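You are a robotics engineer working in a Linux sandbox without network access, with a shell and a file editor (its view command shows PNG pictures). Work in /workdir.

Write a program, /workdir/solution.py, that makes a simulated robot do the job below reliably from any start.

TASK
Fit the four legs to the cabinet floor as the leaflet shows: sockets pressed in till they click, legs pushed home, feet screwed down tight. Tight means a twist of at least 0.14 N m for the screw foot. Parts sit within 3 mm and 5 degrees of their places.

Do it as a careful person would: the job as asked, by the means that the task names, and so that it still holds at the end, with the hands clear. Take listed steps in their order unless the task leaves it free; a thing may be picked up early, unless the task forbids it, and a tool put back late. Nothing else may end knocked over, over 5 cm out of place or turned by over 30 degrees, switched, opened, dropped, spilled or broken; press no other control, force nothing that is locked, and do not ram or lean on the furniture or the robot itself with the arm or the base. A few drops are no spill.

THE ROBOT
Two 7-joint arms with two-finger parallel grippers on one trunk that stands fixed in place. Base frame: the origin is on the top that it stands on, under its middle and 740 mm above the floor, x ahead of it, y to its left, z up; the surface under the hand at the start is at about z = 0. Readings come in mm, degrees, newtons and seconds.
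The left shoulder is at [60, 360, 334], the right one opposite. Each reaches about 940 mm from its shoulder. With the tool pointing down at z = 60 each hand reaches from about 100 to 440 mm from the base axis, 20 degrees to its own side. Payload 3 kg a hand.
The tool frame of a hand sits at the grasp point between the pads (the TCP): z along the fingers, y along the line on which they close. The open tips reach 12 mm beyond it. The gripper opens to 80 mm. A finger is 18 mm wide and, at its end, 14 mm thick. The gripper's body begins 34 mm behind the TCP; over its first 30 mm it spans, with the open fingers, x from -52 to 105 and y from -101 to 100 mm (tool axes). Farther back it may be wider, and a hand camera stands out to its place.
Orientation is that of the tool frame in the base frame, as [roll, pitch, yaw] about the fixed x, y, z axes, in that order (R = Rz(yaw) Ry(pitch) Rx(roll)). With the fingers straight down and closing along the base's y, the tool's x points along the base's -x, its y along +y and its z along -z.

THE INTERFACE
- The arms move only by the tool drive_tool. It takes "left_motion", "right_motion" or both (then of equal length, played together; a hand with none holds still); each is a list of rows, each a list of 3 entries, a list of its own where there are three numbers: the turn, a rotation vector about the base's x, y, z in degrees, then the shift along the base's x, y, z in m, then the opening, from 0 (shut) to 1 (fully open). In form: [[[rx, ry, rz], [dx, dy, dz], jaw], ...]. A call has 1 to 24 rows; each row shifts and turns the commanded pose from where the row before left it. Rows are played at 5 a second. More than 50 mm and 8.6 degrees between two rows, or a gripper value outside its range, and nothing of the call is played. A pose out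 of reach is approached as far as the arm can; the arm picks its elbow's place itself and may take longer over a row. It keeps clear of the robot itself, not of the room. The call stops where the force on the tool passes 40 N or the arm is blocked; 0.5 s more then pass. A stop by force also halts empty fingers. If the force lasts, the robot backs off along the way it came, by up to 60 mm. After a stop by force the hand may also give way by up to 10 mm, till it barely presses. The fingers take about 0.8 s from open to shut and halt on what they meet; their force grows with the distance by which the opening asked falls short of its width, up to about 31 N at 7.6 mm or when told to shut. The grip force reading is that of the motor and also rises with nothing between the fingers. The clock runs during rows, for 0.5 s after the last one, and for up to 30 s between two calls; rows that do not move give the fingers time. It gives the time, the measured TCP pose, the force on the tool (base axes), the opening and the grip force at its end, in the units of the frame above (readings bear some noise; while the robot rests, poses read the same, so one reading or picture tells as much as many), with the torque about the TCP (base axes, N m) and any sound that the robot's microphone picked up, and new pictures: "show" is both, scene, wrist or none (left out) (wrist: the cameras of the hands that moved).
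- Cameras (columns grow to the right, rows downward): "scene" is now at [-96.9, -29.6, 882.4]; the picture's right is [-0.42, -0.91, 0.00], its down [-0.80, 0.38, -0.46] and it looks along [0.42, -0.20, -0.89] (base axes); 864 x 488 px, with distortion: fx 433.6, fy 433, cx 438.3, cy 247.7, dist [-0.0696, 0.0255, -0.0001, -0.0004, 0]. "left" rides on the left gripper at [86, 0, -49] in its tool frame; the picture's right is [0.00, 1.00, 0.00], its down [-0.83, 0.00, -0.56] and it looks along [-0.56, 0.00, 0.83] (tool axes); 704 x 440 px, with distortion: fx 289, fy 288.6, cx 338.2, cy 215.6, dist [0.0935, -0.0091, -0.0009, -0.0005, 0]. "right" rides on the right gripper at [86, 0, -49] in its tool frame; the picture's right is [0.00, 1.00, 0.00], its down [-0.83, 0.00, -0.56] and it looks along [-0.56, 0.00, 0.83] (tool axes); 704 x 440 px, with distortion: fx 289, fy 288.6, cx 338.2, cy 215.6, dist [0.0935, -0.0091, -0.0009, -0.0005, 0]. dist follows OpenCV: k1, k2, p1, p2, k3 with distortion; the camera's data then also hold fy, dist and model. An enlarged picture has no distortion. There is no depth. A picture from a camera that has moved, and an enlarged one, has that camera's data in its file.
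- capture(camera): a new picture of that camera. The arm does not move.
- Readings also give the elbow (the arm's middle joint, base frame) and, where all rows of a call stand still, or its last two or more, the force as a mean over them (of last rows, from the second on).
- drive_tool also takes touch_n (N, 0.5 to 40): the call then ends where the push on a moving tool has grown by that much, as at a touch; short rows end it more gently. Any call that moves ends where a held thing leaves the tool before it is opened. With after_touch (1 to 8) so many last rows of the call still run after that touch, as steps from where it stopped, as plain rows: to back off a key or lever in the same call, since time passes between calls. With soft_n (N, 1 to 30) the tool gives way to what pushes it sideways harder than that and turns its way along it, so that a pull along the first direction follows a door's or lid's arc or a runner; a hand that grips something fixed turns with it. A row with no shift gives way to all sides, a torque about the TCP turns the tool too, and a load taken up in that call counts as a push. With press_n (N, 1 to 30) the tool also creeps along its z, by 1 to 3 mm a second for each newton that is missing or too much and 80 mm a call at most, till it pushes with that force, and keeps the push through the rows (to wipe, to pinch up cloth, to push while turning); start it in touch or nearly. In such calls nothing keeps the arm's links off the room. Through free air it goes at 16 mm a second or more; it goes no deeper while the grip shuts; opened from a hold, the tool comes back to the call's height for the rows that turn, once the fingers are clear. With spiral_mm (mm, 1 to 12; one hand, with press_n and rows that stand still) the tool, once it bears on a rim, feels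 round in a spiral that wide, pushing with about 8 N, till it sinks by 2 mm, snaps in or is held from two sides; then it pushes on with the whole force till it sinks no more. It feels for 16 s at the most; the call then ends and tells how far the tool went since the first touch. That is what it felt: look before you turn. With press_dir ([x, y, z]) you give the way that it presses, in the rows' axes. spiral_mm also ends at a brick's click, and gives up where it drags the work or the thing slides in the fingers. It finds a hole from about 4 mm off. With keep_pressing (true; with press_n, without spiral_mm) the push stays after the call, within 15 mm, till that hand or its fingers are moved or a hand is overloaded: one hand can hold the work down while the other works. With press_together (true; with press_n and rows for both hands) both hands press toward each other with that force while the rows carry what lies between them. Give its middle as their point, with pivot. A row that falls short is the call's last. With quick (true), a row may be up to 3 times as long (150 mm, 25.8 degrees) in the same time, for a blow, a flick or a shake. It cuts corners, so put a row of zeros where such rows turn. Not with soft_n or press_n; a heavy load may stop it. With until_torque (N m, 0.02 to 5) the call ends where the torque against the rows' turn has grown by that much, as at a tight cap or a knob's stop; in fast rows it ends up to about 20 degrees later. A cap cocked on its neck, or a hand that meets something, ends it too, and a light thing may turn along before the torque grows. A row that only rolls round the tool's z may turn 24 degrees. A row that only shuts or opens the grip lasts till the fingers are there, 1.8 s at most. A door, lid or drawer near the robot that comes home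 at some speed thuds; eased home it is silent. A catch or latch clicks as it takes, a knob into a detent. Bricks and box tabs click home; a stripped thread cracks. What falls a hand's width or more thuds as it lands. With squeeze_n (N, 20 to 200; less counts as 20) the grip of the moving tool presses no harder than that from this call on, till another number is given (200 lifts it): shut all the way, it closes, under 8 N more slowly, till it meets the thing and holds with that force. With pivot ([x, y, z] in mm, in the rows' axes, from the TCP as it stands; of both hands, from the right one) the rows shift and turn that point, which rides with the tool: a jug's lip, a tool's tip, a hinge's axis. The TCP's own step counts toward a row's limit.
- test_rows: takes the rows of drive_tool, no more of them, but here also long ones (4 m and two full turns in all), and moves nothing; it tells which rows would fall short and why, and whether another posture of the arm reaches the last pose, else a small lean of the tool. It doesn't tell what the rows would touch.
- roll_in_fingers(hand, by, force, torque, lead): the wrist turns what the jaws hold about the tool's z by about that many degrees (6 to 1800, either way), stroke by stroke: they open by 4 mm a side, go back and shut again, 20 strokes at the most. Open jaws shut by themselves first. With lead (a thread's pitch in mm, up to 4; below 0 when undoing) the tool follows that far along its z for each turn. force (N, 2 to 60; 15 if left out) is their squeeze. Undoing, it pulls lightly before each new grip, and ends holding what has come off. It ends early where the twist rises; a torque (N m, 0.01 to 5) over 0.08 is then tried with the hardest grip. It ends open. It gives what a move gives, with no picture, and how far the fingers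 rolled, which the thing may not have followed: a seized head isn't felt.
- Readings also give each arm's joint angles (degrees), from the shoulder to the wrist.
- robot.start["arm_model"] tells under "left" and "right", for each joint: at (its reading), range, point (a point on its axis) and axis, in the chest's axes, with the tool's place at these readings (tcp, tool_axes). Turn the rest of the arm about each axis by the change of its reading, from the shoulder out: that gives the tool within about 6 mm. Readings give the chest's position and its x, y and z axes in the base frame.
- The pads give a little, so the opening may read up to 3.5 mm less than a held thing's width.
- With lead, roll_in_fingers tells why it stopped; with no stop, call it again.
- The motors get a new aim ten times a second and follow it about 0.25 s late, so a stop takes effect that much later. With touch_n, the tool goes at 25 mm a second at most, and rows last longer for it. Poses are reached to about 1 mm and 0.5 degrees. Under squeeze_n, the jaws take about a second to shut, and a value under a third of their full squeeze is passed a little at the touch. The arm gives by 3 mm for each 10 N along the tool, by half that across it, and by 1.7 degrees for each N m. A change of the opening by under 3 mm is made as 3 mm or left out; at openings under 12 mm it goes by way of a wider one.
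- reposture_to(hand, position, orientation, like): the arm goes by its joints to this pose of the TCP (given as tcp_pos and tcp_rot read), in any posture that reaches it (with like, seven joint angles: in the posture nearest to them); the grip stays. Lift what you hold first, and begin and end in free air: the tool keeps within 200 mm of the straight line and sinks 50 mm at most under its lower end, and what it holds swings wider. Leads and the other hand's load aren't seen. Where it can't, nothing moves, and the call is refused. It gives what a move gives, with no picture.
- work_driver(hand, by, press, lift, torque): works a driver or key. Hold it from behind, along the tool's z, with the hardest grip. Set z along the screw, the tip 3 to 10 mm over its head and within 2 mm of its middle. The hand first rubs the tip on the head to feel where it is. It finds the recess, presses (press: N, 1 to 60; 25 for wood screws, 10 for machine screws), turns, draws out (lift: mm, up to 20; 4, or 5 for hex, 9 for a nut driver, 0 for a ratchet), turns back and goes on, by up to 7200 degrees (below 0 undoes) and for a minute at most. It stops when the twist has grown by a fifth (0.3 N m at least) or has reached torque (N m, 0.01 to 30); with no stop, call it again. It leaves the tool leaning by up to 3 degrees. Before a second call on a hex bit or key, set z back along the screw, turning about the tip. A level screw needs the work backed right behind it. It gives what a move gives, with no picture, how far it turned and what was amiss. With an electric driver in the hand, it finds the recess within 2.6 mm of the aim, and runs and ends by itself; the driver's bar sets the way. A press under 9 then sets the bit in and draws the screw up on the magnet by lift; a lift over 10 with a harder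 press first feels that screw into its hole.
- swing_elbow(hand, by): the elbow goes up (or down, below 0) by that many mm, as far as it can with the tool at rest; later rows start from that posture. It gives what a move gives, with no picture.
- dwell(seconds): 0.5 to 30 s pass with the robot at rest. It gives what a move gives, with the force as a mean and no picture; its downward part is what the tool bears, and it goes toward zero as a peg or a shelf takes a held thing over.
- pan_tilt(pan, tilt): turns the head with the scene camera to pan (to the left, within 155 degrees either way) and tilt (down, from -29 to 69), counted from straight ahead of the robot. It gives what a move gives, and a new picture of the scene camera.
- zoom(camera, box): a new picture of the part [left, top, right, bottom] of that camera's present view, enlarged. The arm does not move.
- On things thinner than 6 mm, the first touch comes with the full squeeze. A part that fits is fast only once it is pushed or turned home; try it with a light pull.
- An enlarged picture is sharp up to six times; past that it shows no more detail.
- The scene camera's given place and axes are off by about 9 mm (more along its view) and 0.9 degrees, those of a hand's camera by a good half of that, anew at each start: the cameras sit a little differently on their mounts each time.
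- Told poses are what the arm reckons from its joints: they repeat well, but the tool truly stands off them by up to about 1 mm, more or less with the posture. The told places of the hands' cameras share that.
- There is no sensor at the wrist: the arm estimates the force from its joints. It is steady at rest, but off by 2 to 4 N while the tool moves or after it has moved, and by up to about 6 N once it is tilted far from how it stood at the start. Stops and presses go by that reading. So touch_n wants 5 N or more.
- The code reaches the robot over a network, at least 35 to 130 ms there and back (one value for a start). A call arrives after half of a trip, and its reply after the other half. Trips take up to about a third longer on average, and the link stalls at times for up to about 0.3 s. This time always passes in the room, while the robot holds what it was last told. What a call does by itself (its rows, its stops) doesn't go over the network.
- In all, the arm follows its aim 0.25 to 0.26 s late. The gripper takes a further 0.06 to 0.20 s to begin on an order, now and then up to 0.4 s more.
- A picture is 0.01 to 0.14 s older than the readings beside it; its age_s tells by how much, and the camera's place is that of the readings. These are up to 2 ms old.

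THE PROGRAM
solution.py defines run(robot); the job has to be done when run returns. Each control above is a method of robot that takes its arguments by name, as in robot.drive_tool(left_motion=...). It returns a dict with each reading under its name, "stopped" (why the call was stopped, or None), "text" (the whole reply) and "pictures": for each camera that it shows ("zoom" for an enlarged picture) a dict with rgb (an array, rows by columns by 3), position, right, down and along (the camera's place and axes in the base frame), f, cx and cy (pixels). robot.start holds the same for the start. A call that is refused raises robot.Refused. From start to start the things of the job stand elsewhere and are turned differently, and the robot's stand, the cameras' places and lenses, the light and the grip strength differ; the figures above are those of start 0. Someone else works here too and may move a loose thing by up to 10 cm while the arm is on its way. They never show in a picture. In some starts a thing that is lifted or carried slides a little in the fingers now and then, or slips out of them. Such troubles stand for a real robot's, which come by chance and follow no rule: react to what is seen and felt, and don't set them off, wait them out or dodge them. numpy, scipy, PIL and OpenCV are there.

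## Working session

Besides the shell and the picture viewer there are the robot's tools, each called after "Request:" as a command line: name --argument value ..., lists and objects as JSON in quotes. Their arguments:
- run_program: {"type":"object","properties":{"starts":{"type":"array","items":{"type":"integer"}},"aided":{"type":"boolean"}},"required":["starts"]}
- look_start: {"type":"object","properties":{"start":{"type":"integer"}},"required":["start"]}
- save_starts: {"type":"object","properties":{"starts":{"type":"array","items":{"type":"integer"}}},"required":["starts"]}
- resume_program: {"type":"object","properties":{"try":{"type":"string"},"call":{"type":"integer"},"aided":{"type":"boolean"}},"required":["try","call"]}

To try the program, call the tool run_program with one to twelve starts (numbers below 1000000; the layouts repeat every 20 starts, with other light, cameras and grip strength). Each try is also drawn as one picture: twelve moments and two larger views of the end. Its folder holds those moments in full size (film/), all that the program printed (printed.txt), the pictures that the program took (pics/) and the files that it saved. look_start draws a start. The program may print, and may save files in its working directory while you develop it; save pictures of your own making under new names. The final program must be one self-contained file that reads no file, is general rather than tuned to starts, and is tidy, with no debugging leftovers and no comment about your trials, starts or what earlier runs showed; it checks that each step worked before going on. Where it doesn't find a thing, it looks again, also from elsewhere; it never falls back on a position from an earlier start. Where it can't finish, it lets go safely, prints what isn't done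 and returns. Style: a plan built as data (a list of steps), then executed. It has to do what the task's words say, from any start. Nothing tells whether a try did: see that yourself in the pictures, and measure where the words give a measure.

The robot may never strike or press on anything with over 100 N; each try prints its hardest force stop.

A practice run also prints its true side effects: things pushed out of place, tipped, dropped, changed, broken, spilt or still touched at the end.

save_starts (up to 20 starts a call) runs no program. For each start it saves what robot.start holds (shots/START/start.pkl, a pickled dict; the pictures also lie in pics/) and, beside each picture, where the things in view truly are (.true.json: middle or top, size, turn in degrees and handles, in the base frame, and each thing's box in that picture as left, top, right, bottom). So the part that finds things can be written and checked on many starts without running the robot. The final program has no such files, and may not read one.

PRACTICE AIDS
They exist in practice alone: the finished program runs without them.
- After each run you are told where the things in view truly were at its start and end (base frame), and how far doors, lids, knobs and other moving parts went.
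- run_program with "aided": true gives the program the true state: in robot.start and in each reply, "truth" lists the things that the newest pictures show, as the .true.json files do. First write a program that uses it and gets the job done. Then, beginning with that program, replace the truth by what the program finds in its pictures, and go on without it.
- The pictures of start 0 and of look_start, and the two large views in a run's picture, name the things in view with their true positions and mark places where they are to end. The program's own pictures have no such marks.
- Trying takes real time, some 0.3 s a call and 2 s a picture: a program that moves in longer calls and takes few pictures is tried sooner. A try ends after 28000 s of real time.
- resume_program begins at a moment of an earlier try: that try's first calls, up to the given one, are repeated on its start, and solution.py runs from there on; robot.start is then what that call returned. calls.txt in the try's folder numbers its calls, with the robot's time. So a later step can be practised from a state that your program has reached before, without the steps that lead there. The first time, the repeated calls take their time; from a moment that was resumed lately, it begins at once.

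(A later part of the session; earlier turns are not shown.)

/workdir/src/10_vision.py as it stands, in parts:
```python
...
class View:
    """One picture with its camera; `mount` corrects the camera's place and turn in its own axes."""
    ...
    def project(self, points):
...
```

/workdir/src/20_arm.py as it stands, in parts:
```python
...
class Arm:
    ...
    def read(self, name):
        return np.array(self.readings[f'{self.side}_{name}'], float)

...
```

Request:
run_program --starts '[36,37,38,39]'

```text
start 36: the program ran to its end; ended at 978 s after 603 calls; force stops 0; side effects: none; picture: runs/024_start36/film.png
truly, at the start (base frame, mm): cabinet leg middle [426.0, 124.0, 62.0], turned -90.0 degrees; cabinet leg middle [426.0, 29.0, 62.0], turned -90.0 degrees; cabinet leg middle [426.0, -481.0, 62.0], turned -90.0 degrees; cabinet leg middle [426.0, -576.0, 62.0], turned -90.0 degrees; leg socket middle [216.0, 124.0, 44.0], turned -90.0 degrees; screw foot middle [321.0, 124.0, 35.0], turned -90.0 degrees; leg socket middle [216.0, 29.0, 44.0], turned -90.0 degrees; screw foot middle [321.0, 29.0, 35.0], turned -90.0 degrees; leg socket middle [216.0, -481.0, 44.0], turned -90.0 degrees; screw foot middle [321.0, -481.0, 35.0], turned -90.0 degrees; leg socket middle [216.0, -576.0, 44.0], turned -90.0 degrees; screw foot middle [321.0, -576.0, 35.0], turned -90.0 degrees; carton leaflet middle [626.0, -55.0, 133.0], turned 90.0 degrees; legs leaflet middle [601.0, -562.0, 133.0], turned -87.0 degrees; cabinet floor middle [321.0, -226.0, 22.0], turned -90.0 degrees; legs kit board middle [321.0, -226.0, 18.0], turned -90.0 degrees
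truly, at the end (base frame, mm): cabinet leg middle [251.0, -95.0, 75.0], turned -2.0 degrees; cabinet leg middle [250.0, -355.0, 75.0], turned 116.0 degrees; cabinet leg middle [390.0, -96.0, 75.0], turned 80.0 degrees; cabinet leg middle [391.0, -355.0, 75.0], turned 66.0 degrees; leg socket middle [251.0, -95.0, 39.0], turned -102.0 degrees; screw foot middle [251.0, -95.0, 111.0], turned 6.0 degrees; leg socket middle [251.0, -355.0, 39.0], turned -160.0 degrees; screw foot middle [250.0, -355.0, 111.0], turned 123.0 degrees; leg socket middle [391.0, -95.0, 39.0], turned 48.0 degrees; screw foot middle [390.0, -96.0, 111.0], turned 86.0 degrees; leg socket middle [391.0, -355.0, 39.0], turned -37.0 degrees; screw foot middle [391.0, -355.0, 111.0], turned 75.0 degrees; legs leaflet middle [601.0, -562.0, 133.0], turned -87.0 degrees
truly, parts that move: parts carton back top flap turns from 90 (shut) to 0 (open) degrees: 0 at the start, 0 to 0 on the way, 0 at the end
All four legs are fitted and their feet are tight.

start 37: the program ran to its end; ended at 966 s after 601 calls; force stops 0; side effects: none; picture: runs/024_start37/film.png
truly, at the start (base frame, mm): cabinet leg middle [426.0, 124.0, 62.0], turned -90.0 degrees; cabinet leg middle [426.0, 29.0, 62.0], turned -90.0 degrees; cabinet leg middle [426.0, -481.0, 62.0], turned -90.0 degrees; cabinet leg middle [426.0, -576.0, 62.0], turned -90.0 degrees; leg socket middle [216.0, 124.0, 44.0], turned -90.0 degrees; screw foot middle [321.0, 124.0, 35.0], turned -90.0 degrees; leg socket middle [216.0, 29.0, 44.0], turned -90.0 degrees; screw foot middle [321.0, 29.0, 35.0], turned -90.0 degrees; screw foot middle [321.0, -481.0, 35.0], turned -90.0 degrees; screw foot middle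 [321.0, -576.0, 35.0], turned -90.0 degrees; carton leaflet middle [626.0, -55.0, 133.0], turned 90.0 degrees; legs leaflet middle [585.0, -570.0, 133.0], turned -90.0 degrees; cabinet floor middle [321.0, -226.0, 22.0], turned -90.0 degrees; legs kit board middle [321.0, -226.0, 18.0], turned -90.0 degrees; parts carton front top flap middle [836.0, -140.0, 2.0], turned to 0.0 degrees (shut 90.0, open 0.0); parts carton left top flap middle [840.0, -175.0, 9.0], turned to 0.0 degrees (shut 90.0, open 0.0)
truly, at the end (base frame, mm): cabinet leg middle [250.0, -97.0, 75.0], turned 3.0 degrees; cabinet leg middle [251.0, -357.0, 75.0], turned 124.0 degrees; cabinet leg middle [390.0, -96.0, 75.0], turned 89.0 degrees; cabinet leg middle [391.0, -356.0, 75.0], turned 67.0 degrees; leg socket middle [250.0, -97.0, 39.0], turned -102.0 degrees; screw foot middle [250.0, -97.0, 111.0], turned 10.0 degrees; leg socket middle [251.0, -357.0, 39.0], turned -160.0 degrees; screw foot middle [251.0, -357.0, 111.0], turned 131.0 degrees; leg socket middle [390.0, -96.0, 39.0], turned 46.0 degrees; screw foot middle [390.0, -96.0, 111.0], turned 97.0 degrees; leg socket middle [391.0, -356.0, 39.0], turned -35.0 degrees; screw foot middle [391.0, -356.0, 111.0], turned 75.0 degrees; legs leaflet middle [585.0, -570.0, 133.0], turned -90.0 degrees
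truly, parts that move: parts carton front top flap turns from 90 (shut) to 0 (open) degrees: 0 at the start, 0 to 0 on the way, 0 at the end; parts carton left top flap turns from 90 (shut) to 0 (open) degrees: 0 at the start, 0 to 0 on the way, 0 at the end; parts carton back top flap turns from 90 (shut) to 0 (open) degrees: 0 at the start, 0 to 0 on the way, 0 at the end
All four legs are fitted and their feet are tight.

start 38: the program ran to its end; ended at 1091 s after 698 calls; force stops 0; side effects: none; picture: runs/024_start38/film.png
truly, at the start (base frame, mm): cabinet leg middle [426.0, 124.0, 62.0], turned -90.0 degrees; cabinet leg middle [426.0, 29.0, 62.0], turned -90.0 degrees; cabinet leg middle [426.0, -481.0, 62.0], turned -90.0 degrees; cabinet leg middle [426.0, -576.0, 62.0], turned -90.0 degrees; leg socket middle [216.0, 124.0, 44.0], turned -90.0 degrees; screw foot middle [321.0, 124.0, 35.0], turned -90.0 degrees; leg socket middle [216.0, 29.0, 44.0], turned -90.0 degrees; screw foot middle [321.0, 29.0, 35.0], turned -90.0 degrees; screw foot middle [321.0, -481.0, 35.0], turned -90.0 degrees; screw foot middle [321.0, -576.0, 35.0], turned -90.0 degrees; carton leaflet middle [626.0, -55.0, 133.0], turned 90.0 degrees; legs leaflet middle [585.0, -570.0, 133.0], turned -90.0 degrees; cabinet floor middle [321.0, -226.0, 22.0], turned -90.0 degrees; legs kit board middle [321.0, -226.0, 18.0], turned -90.0 degrees; parts carton back top flap middle [836.0, 30.0, 12.0], turned to 0.0 degrees (shut 90.0, open 0.0); label feeder middle [784.0, -405.0, 38.0], turned 90.0 degrees
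truly, at the end (base frame, mm): cabinet leg middle [253.0, -97.0, 75.0], turned 0.0 degrees; cabinet leg middle [253.0, -357.0, 75.0], turned 143.0 degrees; cabinet leg middle [393.0, -97.0, 75.0], turned 82.0 degrees; cabinet leg middle [393.0, -357.0, 75.0], turned 68.0 degrees; leg socket middle [253.0, -97.0, 39.0], turned -103.0 degrees; screw foot middle [253.0, -97.0, 111.0], turned 10.0 degrees; leg socket middle [253.0, -357.0, 39.0], turned -160.0 degrees; screw foot middle [253.0, -357.0, 111.0], turned 151.0 degrees; leg socket middle [393.0, -97.0, 39.0], turned 47.0 degrees; screw foot middle [393.0, -97.0, 111.0], turned 89.0 degrees; leg socket middle [393.0, -357.0, 39.0], turned -36.0 degrees; screw foot middle [393.0, -357.0, 111.0], turned 76.0 degrees; legs leaflet middle [585.0, -570.0, 133.0], turned -90.0 degrees
truly, parts that move: parts carton back top flap turns from 90 (shut) to 0 (open) degrees: 0 at the start, 0 to 0 on the way, 0 at the end
All four legs are fitted and their feet are tight.

start 39: the program ran to its end; ended at 965 s after 608 calls; force stops 0; side effects: none; picture: runs/024_start39/film.png
truly, at the start (base frame, mm): cabinet leg middle [426.0, 124.0, 62.0], turned -90.0 degrees; cabinet leg middle [426.0, 29.0, 62.0], turned -90.0 degrees; cabinet leg middle [426.0, -481.0, 62.0], turned -90.0 degrees; cabinet leg middle [426.0, -576.0, 62.0], turned -90.0 degrees; leg socket middle [216.0, 124.0, 44.0], turned -90.0 degrees; screw foot middle [321.0, 124.0, 35.0], turned -90.0 degrees; leg socket middle [216.0, 29.0, 44.0], turned -90.0 degrees; screw foot middle [321.0, 29.0, 35.0], turned -90.0 degrees; screw foot middle [321.0, -481.0, 35.0], turned -90.0 degrees; screw foot middle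 [321.0, -576.0, 35.0], turned -90.0 degrees; carton leaflet middle [626.0, -55.0, 133.0], turned 90.0 degrees; legs leaflet middle [585.0, -570.0, 133.0], turned -90.0 degrees; cabinet floor middle [321.0, -226.0, 22.0], turned -90.0 degrees; legs kit board middle [321.0, -226.0, 18.0], turned -90.0 degrees; parts carton back top flap middle [836.0, 30.0, 12.0], turned to 0.0 degrees (shut 90.0, open 0.0); parts carton front top flap middle [836.0, -140.0, 2.0], turned to 0.0 degrees (shut 90.0, open 0.0)
truly, at the end (base frame, mm): cabinet leg middle [253.0, -96.0, 75.0], turned -1.0 degrees; cabinet leg middle [253.0, -356.0, 75.0], turned 113.0 degrees; cabinet leg middle [393.0, -96.0, 75.0], turned 91.0 degrees; cabinet leg middle [393.0, -357.0, 75.0], turned 67.0 degrees; leg socket middle [253.0, -96.0, 39.0], turned -102.0 degrees; screw foot middle [253.0, -96.0, 111.0], turned 8.0 degrees; leg socket middle [253.0, -356.0, 39.0], turned -160.0 degrees; screw foot middle [253.0, -356.0, 111.0], turned 121.0 degrees; leg socket middle [393.0, -96.0, 39.0], turned 46.0 degrees; screw foot middle [393.0, -96.0, 111.0], turned 98.0 degrees; leg socket middle [393.0, -356.0, 39.0], turned -37.0 degrees; screw foot middle [393.0, -357.0, 111.0], turned 77.0 degrees; legs leaflet middle [585.0, -570.0, 133.0], turned -90.0 degrees
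truly, parts that move: parts carton back top flap turns from 90 (shut) to 0 (open) degrees: 0 at the start, 0 to 0 on the way, 0 at the end; parts carton front top flap turns from 90 (shut) to 0 (open) degrees: 0 at the start, 0 to 0 on the way, 0 at the end
All four legs are fitted and their feet are tight.
```

View /workdir/runs/024_start38/film.png

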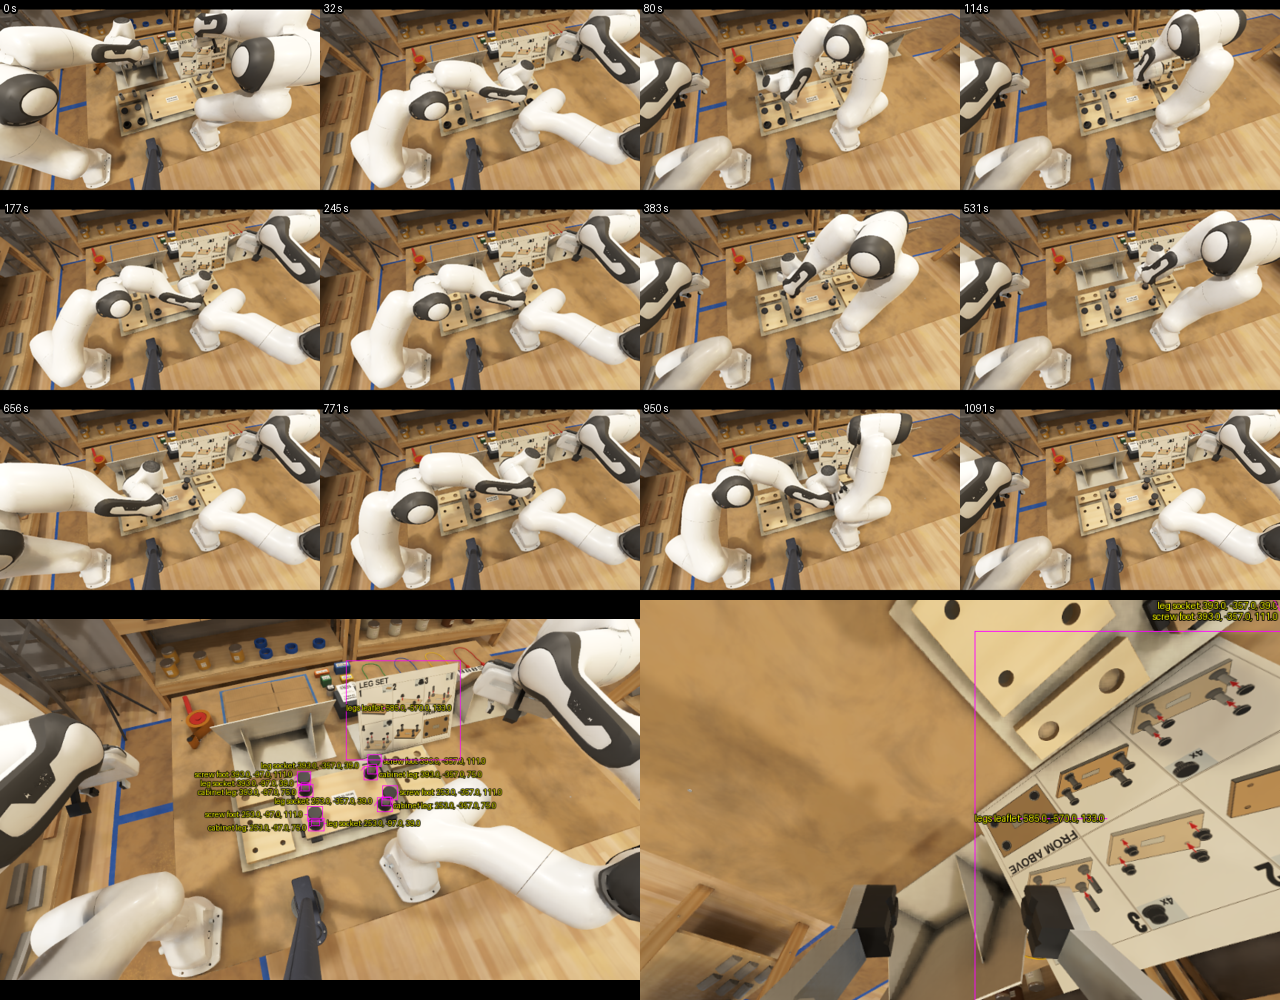

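```bash
cd /workdir && cp solution.py dev/solution_v024.py && cat runs/024_start38/printed.txt | head; head -5 runs/024_start38/calls.txt; for s in 37 38; do grep -n reposture runs/024_start$s/calls.txt | cut -c1-30 | awk '{printf "%s ", $1}'; echo; done
```

```text
All four legs are fitted and their feet are tight.
1 1.4 s drive_tool
2 3.8 s reposture_to
3 5.3 s drive_tool
4 7.6 s reposture_to
5 8.7 s pan_tilt
2:2 4:4 6:6 11:11 24:24 25:25 38:38 40:40 65:65 88:88 89:89 91:91 115:115 119:119 143:143 163:163 185:185 186:186 206:206 227:227 279:279 331:331 332:332 382:382 437:437 438:438 444:444 471:471 473:473 474:474 480:480 509:509 511:511 512:512 519:519 548:548 550:550 551:551 557:557 585:585 587:587 588:588 591:591 594:594 595:595 598:598 601:601 
2:2 4:4 6:6 11:11 24:24 25:25 38:38 40:40 64:64 88:88 89:89 91:91 115:115 137:137 158:158 183:183 184:184 206:206 226:226 278:278 329:329 330:330 380:380 435:435 436:436 442:442 470:470 472:472 473:473 479:479 512:512 514:514 515:515 521:521 646:646 648:648 649:649 655:655 682:682 684:684 685:685 688:688 691:691 692:692 695:695 698:698 
```

```bash
cd /workdir && cat > dev/dropdata.py <<'EOF'
import pickle,glob,sys,numpy as np
np.set_printoptions(suppress=True,precision=1,linewidth=200)
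ns={}
exec(''.join(open(f'/workdir/src/{n}.py').read() for n in ('00_head','10_vision')),ns)
globals().update({k:v for k,v in ns.items() if not k.startswith('__')})
def load():
    D=[]
    for f in sorted(glob.glob('/workdir/runs/023_start*/drops.pkl')):
        for d in pickle.load(open(f,'rb')):
            d['start']=int(f.split('start')[1].split('/')[0]); D.append(d)
    return D
EOF
cat > dev/dd1.py <<'EOF'
from dropdata import *
from PIL import Image
D=load()
print(len(D))
tiles=[]
for d in D:
    if d['tag'][0]=='close':
        t=d['target']; v=View(d['picture'],d['mount'])
        p=v.project(np.array(t['centre'],float)).astype(int)
        im=Image.fromarray(d['picture']['rgb']).crop((p[0]-70,p[1]-70,p[0]+70,p[1]+70)).resize((210,210))
        tiles.append(im); 
        if d['tag'][1]==20: print(len(tiles)-1,d['start'],d['side'],{k:t[k] for k in t if k not in('name','box')})
W=9
for k in range(0,len(tiles),45):
    T=tiles[k:k+45]
    M=Image.new('RGB',(W*210,210*((len(T)+W-1)//W)))
    for i,im in enumerate(T): M.paste(im,(i%W*210,i//W*210))
    M.save(f'/tmp/close{k//45}.png')
EOF
PYTHONPATH=dev python3 dev/dd1.py
```

```text
Traceback (most recent call last):
  File "/workdir/dev/dd1.py", line 1, in <module>
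    from dropdata import *
  File "/workdir/dev/dropdata.py", line 4, in <module>
    exec(''.join(open(f'/workdir/src/{n}.py').read() for n in ('00_head','10_vision')),ns)
    ~~~~^^^^^^^^^^^^^^^^^^^^^^^^^^^^^^^^^^^^^^^^^^^^^^^^^^^^^^^^^^^^^^^^^^^^^^^^^^^^^^^^^^
  File "<string>", line 9, in <module>
ModuleNotFoundError: No module named 'cv2'
```

```bash
cd /workdir && which -a python python3; python3 -c "import sys; print(sys.version, sys.path)"; python -c "import cv2; print(cv2.__version__)"; ls dev; ls /workdir; head -8 dev/slides.py; grep -l "cv2" dev/*.py | head
```

```text
/bin/python
/bin/python3
4.12.0
base.py
build.sh
cal.py
cam.py
d1.py
dd1.py
dropdata.py
duo.py
duo2.py
e1.py
e2.py
e3.py
e4.py
e5.py
e6.py
e7.py
e8.py
e9.py
final.py
hook.py
ih2.py
inhand.py
kin.py
kin2.py
last.sh
mkres.py
mock.py
mont.py
paths.py
search.py
slides.py
solution_v024.py
sub.py
tight.py
tw.py
vt.py
__pycache__
dev
pics
runs
shots
solution.py
src
start0
import pickle, numpy as np, glob, sys
np.set_printoptions(precision=1,suppress=True)
for d in sorted(glob.glob(sys.argv[1])):
    try: f=open(d+'/held.pkl','rb')
    except OSError: continue
    out=[]; n=0
    while True:
        try: h=pickle.load(f)
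dev/base.py
dev/cam.py
dev/inhand.py
dev/solution_v024.py
dev/vt.py
```

```bash
cd /workdir && echo $PYTHONPATH && python3 dev/dd1.py
```

```text
210
0 26 left {'centre': [474.0, 58.0, 50.0], 'size': [28.0, 28.0, 75.0], 'yaw': -90.0, 'tilt': 89, 'foot_top_z': [35.0, 64.0]}
3 26 right {'centre': [463.0, -543.0, 50.0], 'size': [28.0, 28.0, 75.0], 'yaw': -85.0, 'tilt': 90, 'foot_top_z': [36.0, 64.0]}
6 27 left {'centre': [444.0, 62.0, 50.0], 'size': [28.0, 28.0, 75.0], 'yaw': -37.0, 'tilt': 90, 'foot_top_z': [31.0, 69.0]}
9 27 right {'centre': [371.0, -478.0, 50.0], 'size': [28.0, 28.0, 75.0], 'yaw': 143.0, 'tilt': 90, 'foot_top_z': [30.0, 70.0]}
12 27 right {'centre': [410.0, -595.0, 50.0], 'size': [28.0, 28.0, 75.0], 'yaw': -48.0, 'tilt': 89, 'foot_top_z': [31.0, 69.0]}
15 28 left {'centre': [375.0, -20.0, 26.0], 'size': [28.0, 28.0, 75.0], 'yaw': 91.0, 'tilt': 90, 'foot_top_z': [7.0, 44.0]}
18 28 right {'centre': [399.0, -590.0, 50.0], 'size': [28.0, 28.0, 75.0], 'yaw': -46.0, 'tilt': 90, 'foot_top_z': [36.0, 64.0]}
21 29 left {'centre': [393.0, 136.0, 50.0], 'size': [28.0, 28.0, 75.0], 'yaw': -119.0, 'tilt': 90, 'foot_top_z': [31.0, 68.0]}
24 29 left {'centre': [396.0, 17.0, 50.0], 'size': [28.0, 28.0, 75.0], 'yaw': -50.0, 'tilt': 90, 'foot_top_z': [31.0, 68.0]}
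27 29 right {'centre': [417.0, -436.0, 47.0], 'size': [28.0, 28.0, 75.0], 'yaw': 163.0, 'tilt': 105, 'foot_top_z': [21.0, 73.0]}
30 29 right {'centre': [421.0, -549.0, 50.0], 'size': [28.0, 28.0, 75.0], 'yaw': -90.0, 'tilt': 89, 'foot_top_z': [35.0, 64.0]}
33 30 left {'centre': [457.0, 24.0, 50.0], 'size': [28.0, 28.0, 75.0], 'yaw': -103.0, 'tilt': 90, 'foot_top_z': [36.0, 64.0]}
36 30 right {'centre': [399.0, -494.0, 50.0], 'size': [28.0, 28.0, 75.0], 'yaw': -45.0, 'tilt': 90, 'foot_top_z': [31.0, 68.0]}
39 30 right {'centre': [447.0, -557.0, 50.0], 'size': [28.0, 28.0, 75.0], 'yaw': -48.0, 'tilt': 89, 'foot_top_z': [30.0, 70.0]}
42 31 left {'centre': [422.0, 94.0, 50.0], 'size': [28.0, 28.0, 75.0], 'yaw': 152.0, 'tilt': 90, 'foot_top_z': [31.0, 68.0]}
45 31 left {'centre': [503.0, 1.0, 14.0], 'size': [28.0, 28.0, 75.0], 'yaw': 167.0, 'tilt': 90, 'foot_top_z': [-4.0, 32.0]}
48 31 right {'centre': [404.0, -464.0, 50.0], 'size': [28.0, 28.0, 75.0], 'yaw': -128.0, 'tilt': 90, 'foot_top_z': [30.0, 70.0]}
51 31 right {'centre': [448.0, -591.0, 50.0], 'size': [28.0, 28.0, 75.0], 'yaw': -122.0, 'tilt': 90, 'foot_top_z': [30.0, 70.0]}
54 32 left {'centre': [412.0, 104.0, 50.0], 'size': [28.0, 28.0, 75.0], 'yaw': -43.0, 'tilt': 89, 'foot_top_z': [31.0, 69.0]}
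57 32 left {'centre': [400.0, 40.0, 50.0], 'size': [28.0, 28.0, 75.0], 'yaw': -118.0, 'tilt': 90, 'foot_top_z': [31.0, 68.0]}
60 32 right {'centre': [480.0, -473.0, 42.0], 'size': [28.0, 28.0, 75.0], 'yaw': -63.0, 'tilt': 116, 'foot_top_z': [10.0, 73.0]}
63 32 right {'centre': [411.0, -546.0, 50.0], 'size': [28.0, 28.0, 75.0], 'yaw': -152.0, 'tilt': 89, 'foot_top_z': [31.0, 69.0]}
66 33 left {'centre': [399.0, 12.0, 50.0], 'size': [28.0, 28.0, 75.0], 'yaw': -52.0, 'tilt': 90, 'foot_top_z': [31.0, 68.0]}
69 33 right {'centre': [474.0, -485.0, 42.0], 'size': [28.0, 28.0, 75.0], 'yaw': -127.0, 'tilt': 140, 'foot_top_z': [1.0, 83.0]}
72 33 right {'centre': [477.0, -564.0, 40.0], 'size': [28.0, 28.0, 75.0], 'yaw': -54.0, 'tilt': 129, 'foot_top_z': [1.0, 79.0]}
75 34 left {'centre': [158.0, 411.0, 14.0], 'size': [28.0, 28.0, 75.0], 'yaw': 146.0, 'tilt': 90, 'foot_top_z': [-5.0, 32.0]}
78 34 left {'centre': [443.0, 9.0, 50.0], 'size': [28.0, 28.0, 75.0], 'yaw': -142.0, 'tilt': 89, 'foot_top_z': [30.0, 70.0]}
81 34 right {'centre': [402.0, -484.0, 50.0], 'size': [28.0, 28.0, 75.0], 'yaw': -84.0, 'tilt': 90, 'foot_top_z': [36.0, 64.0]}
84 35 left {'centre': [473.0, 136.0, 63.0], 'size': [28.0, 28.0, 75.0], 'yaw': -90.0, 'tilt': 22, 'foot_top_z': [23.0, 104.0]}
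87 35 left {'centre': [469.0, -15.0, 48.0], 'size': [28.0, 28.0, 75.0], 'yaw': 31.0, 'tilt': 106, 'foot_top_z': [22.0, 73.0]}
```

View /tmp/close0.png

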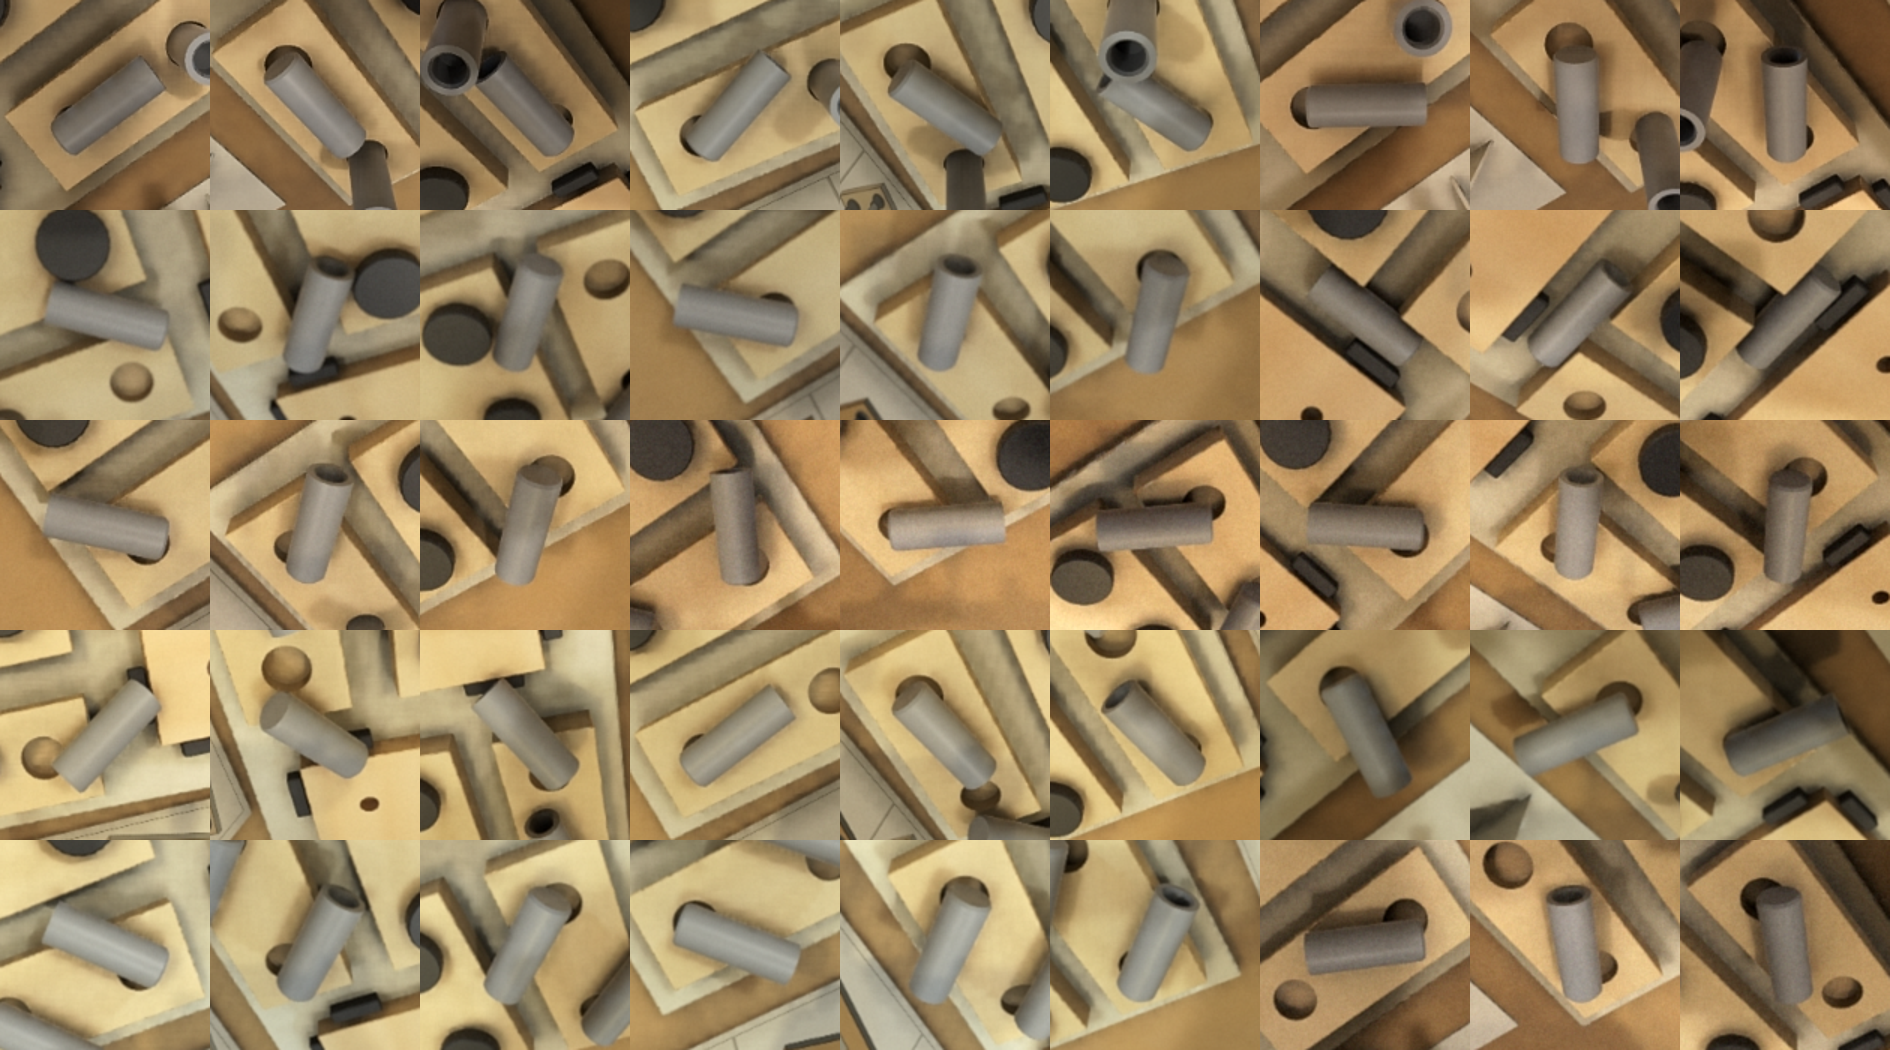

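View /tmp/close1.png

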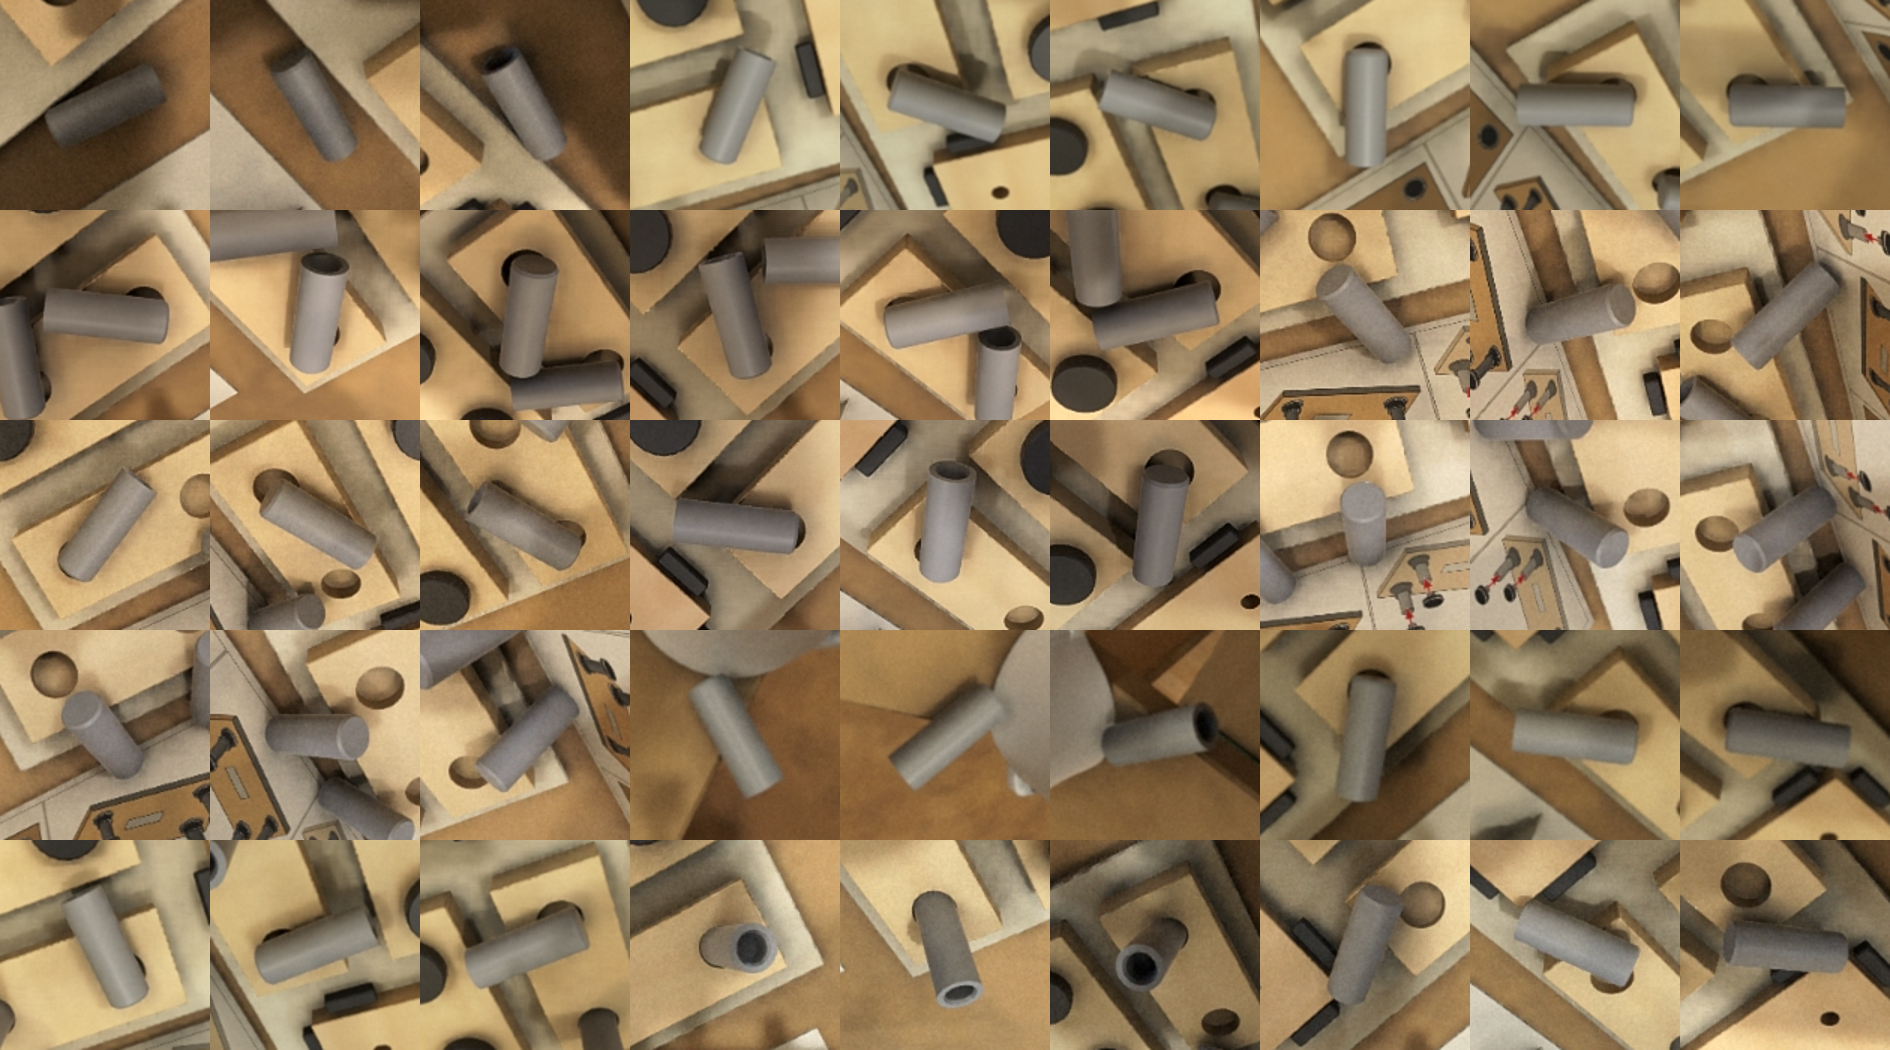

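```bash
cd /workdir && python3 - <<'EOF'
import json,glob
for f in sorted(glob.glob('shots/*/pics/*scene*.true.json'), key=lambda f:int(f.split('/')[1]))[:20]:
    T=json.load(open(f))
    T=T if isinstance(T,list) else T.get('things',T)
    print(f.split('/')[1],[(t['name'][:12],t.get('centre'),t.get('size'),t.get('yaw'),t.get('tilt')) for t in T if 'leaflet' in t['name'] or 'board' in t['name']])
EOF
ls runs/023_start33/pics | head -50
```

```text
0 [('carton leafl', [626.0, -55.0, 133.0], [420.0, 193.0, 265.0], 90.0, 0), ('legs leaflet', [589.0, -570.0, 133.0], [420.0, 193.0, 265.0], -90.0, 0), ('legs kit boa', [321.0, -226.0, 18.0], [820.0, 320.0, 36.0], -90.0, 0)]
1 [('carton leafl', [676.0, -55.0, 133.0], [420.0, 193.0, 265.0], 90.0, 0), ('legs leaflet', [649.0, -567.0, 133.0], [420.0, 193.0, 265.0], -88.0, 0), ('legs kit boa', [371.0, -226.0, 18.0], [820.0, 320.0, 36.0], -90.0, 0)]
2 [('carton leafl', [626.0, -55.0, 133.0], [420.0, 193.0, 265.0], 90.0, 0), ('legs leaflet', [597.0, -532.0, 133.0], [420.0, 193.0, 265.0], -91.0, 0), ('legs kit boa', [321.0, -226.0, 18.0], [820.0, 320.0, 36.0], -90.0, 0)]
3 [('carton leafl', [626.0, -55.0, 133.0], [420.0, 193.0, 265.0], 90.0, 0), ('legs leaflet', [604.0, -526.0, 133.0], [420.0, 193.0, 265.0], -90.0, 0), ('legs kit boa', [321.0, -226.0, 18.0], [820.0, 320.0, 36.0], -90.0, 0)]
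4 [('carton leafl', [676.0, -55.0, 133.0], [420.0, 193.0, 265.0], 90.0, 0), ('legs kit boa', [371.0, -226.0, 18.0], [820.0, 320.0, 36.0], -90.0, 0), ('legs leaflet', [657.0, -557.0, 133.0], [420.0, 193.0, 265.0], -88.0, 0)]
5 [('carton leafl', [626.0, -55.0, 133.0], [420.0, 193.0, 265.0], 90.0, 0), ('legs leaflet', [613.0, -551.0, 133.0], [420.0, 193.0, 265.0], -90.0, 0), ('legs kit boa', [321.0, -226.0, 18.0], [820.0, 320.0, 36.0], -90.0, 0)]
6 [('carton leafl', [676.0, -55.0, 133.0], [420.0, 193.0, 265.0], 90.0, 0), ('legs leaflet', [649.0, -568.0, 133.0], [420.0, 193.0, 265.0], -87.0, 0), ('legs kit boa', [371.0, -226.0, 18.0], [820.0, 320.0, 36.0], -90.0, 0)]
7 [('carton leafl', [626.0, -55.0, 133.0], [420.0, 193.0, 265.0], 90.0, 0), ('legs leaflet', [594.0, -523.0, 133.0], [420.0, 193.0, 265.0], -90.0, 0)]
8 [('carton leafl', [626.0, -55.0, 133.0], [420.0, 193.0, 265.0], 90.0, 0), ('legs leaflet', [598.0, -571.0, 133.0], [420.0, 193.0, 265.0], -91.0, 0)]
9 [('carton leafl', [626.0, -55.0, 133.0], [420.0, 193.0, 265.0], 90.0, 0), ('legs leaflet', [596.0, -549.0, 133.0], [420.0, 193.0, 265.0], -88.0, 0), ('legs kit boa', [321.0, -226.0, 18.0], [820.0, 320.0, 36.0], -90.0, 0)]
10 [('carton leafl', [626.0, -55.0, 133.0], [420.0, 193.0, 265.0], 90.0, 0), ('legs leaflet', [613.0, -529.0, 133.0], [420.0, 193.0, 265.0], -90.0, 0)]
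11 [('carton leafl', [626.0, -55.0, 133.0], [420.0, 193.0, 265.0], 90.0, 0), ('legs leaflet', [594.0, -502.0, 133.0], [420.0, 193.0, 265.0], -88.0, 0), ('legs kit boa', [321.0, -226.0, 18.0], [820.0, 320.0, 36.0], -90.0, 0)]
12 [('carton leafl', [626.0, -55.0, 133.0], [420.0, 193.0, 265.0], 90.0, 0), ('legs leaflet', [601.0, -513.0, 133.0], [420.0, 193.0, 265.0], -91.0, 0), ('legs kit boa', [321.0, -226.0, 18.0], [820.0, 320.0, 36.0], -90.0, 0)]
13 [('carton leafl', [626.0, -55.0, 133.0], [420.0, 193.0, 265.0], 90.0, 0), ('legs leaflet', [599.0, -561.0, 133.0], [420.0, 193.0, 265.0], -88.0, 0), ('legs kit boa', [321.0, -226.0, 18.0], [820.0, 320.0, 36.0], -90.0, 0)]
14 [('legs leaflet', [591.0, -568.0, 133.0], [420.0, 193.0, 265.0], -90.0, 0), ('carton leafl', [626.0, -55.0, 133.0], [420.0, 193.0, 265.0], 90.0, 0), ('legs kit boa', [321.0, -226.0, 18.0], [820.0, 320.0, 36.0], -90.0, 0)]
15 [('carton leafl', [676.0, -55.0, 133.0], [420.0, 193.0, 265.0], 90.0, 0), ('legs kit boa', [371.0, -226.0, 18.0], [820.0, 320.0, 36.0], -90.0, 0), ('legs leaflet', [657.0, -551.0, 133.0], [420.0, 193.0, 265.0], -90.0, 0)]
16 [('carton leafl', [626.0, -55.0, 133.0], [420.0, 193.0, 265.0], 90.0, 0), ('legs leaflet', [601.0, -562.0, 133.0], [420.0, 193.0, 265.0], -87.0, 0), ('legs kit boa', [321.0, -226.0, 18.0], [820.0, 320.0, 36.0], -90.0, 0)]
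17 [('carton leafl', [626.0, -55.0, 133.0], [420.0, 193.0, 265.0], 90.0, 0), ('legs leaflet', [585.0, -570.0, 133.0], [420.0, 193.0, 265.0], -90.0, 0), ('legs kit boa', [321.0, -226.0, 18.0], [820.0, 320.0, 36.0], -90.0, 0)]
18 [('carton leafl', [626.0, -55.0, 133.0], [420.0, 193.0, 265.0], 90.0, 0), ('legs leaflet', [585.0, -570.0, 133.0], [420.0, 193.0, 265.0], -90.0, 0)]
19 [('carton leafl', [626.0, -55.0, 133.0], [420.0, 193.0, 265.0], 90.0, 0), ('legs leaflet', [585.0, -570.0, 133.0], [420.0, 193.0, 265.0], -90.0, 0)]
000_left.json
000_left.png
000_right.json
000_right.png
000_scene.json
000_scene.png
006_scene.json
006_scene.png
008_left.json
008_left.png
015_left.json
015_left.png
017_left.json
017_left.png
020_left.json
020_left.png
022_left.json
022_left.png
025_left.json
025_left.png
027_left.json
027_left.png
032_right.json
032_right.png
034_right.json
034_right.png
037_right.json
037_right.png
039_right.json
039_right.png
042_right.json
042_right.png
044_right.json
044_right.png
049_left.json
049_left.png
053_left.json
053_left.png
062_left.json
062_left.png
072_left.json
072_left.png
074_left.json
074_left.png
076_left.json
076_left.png
079_left.json
079_left.png
081_left.json
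081_left.png
```

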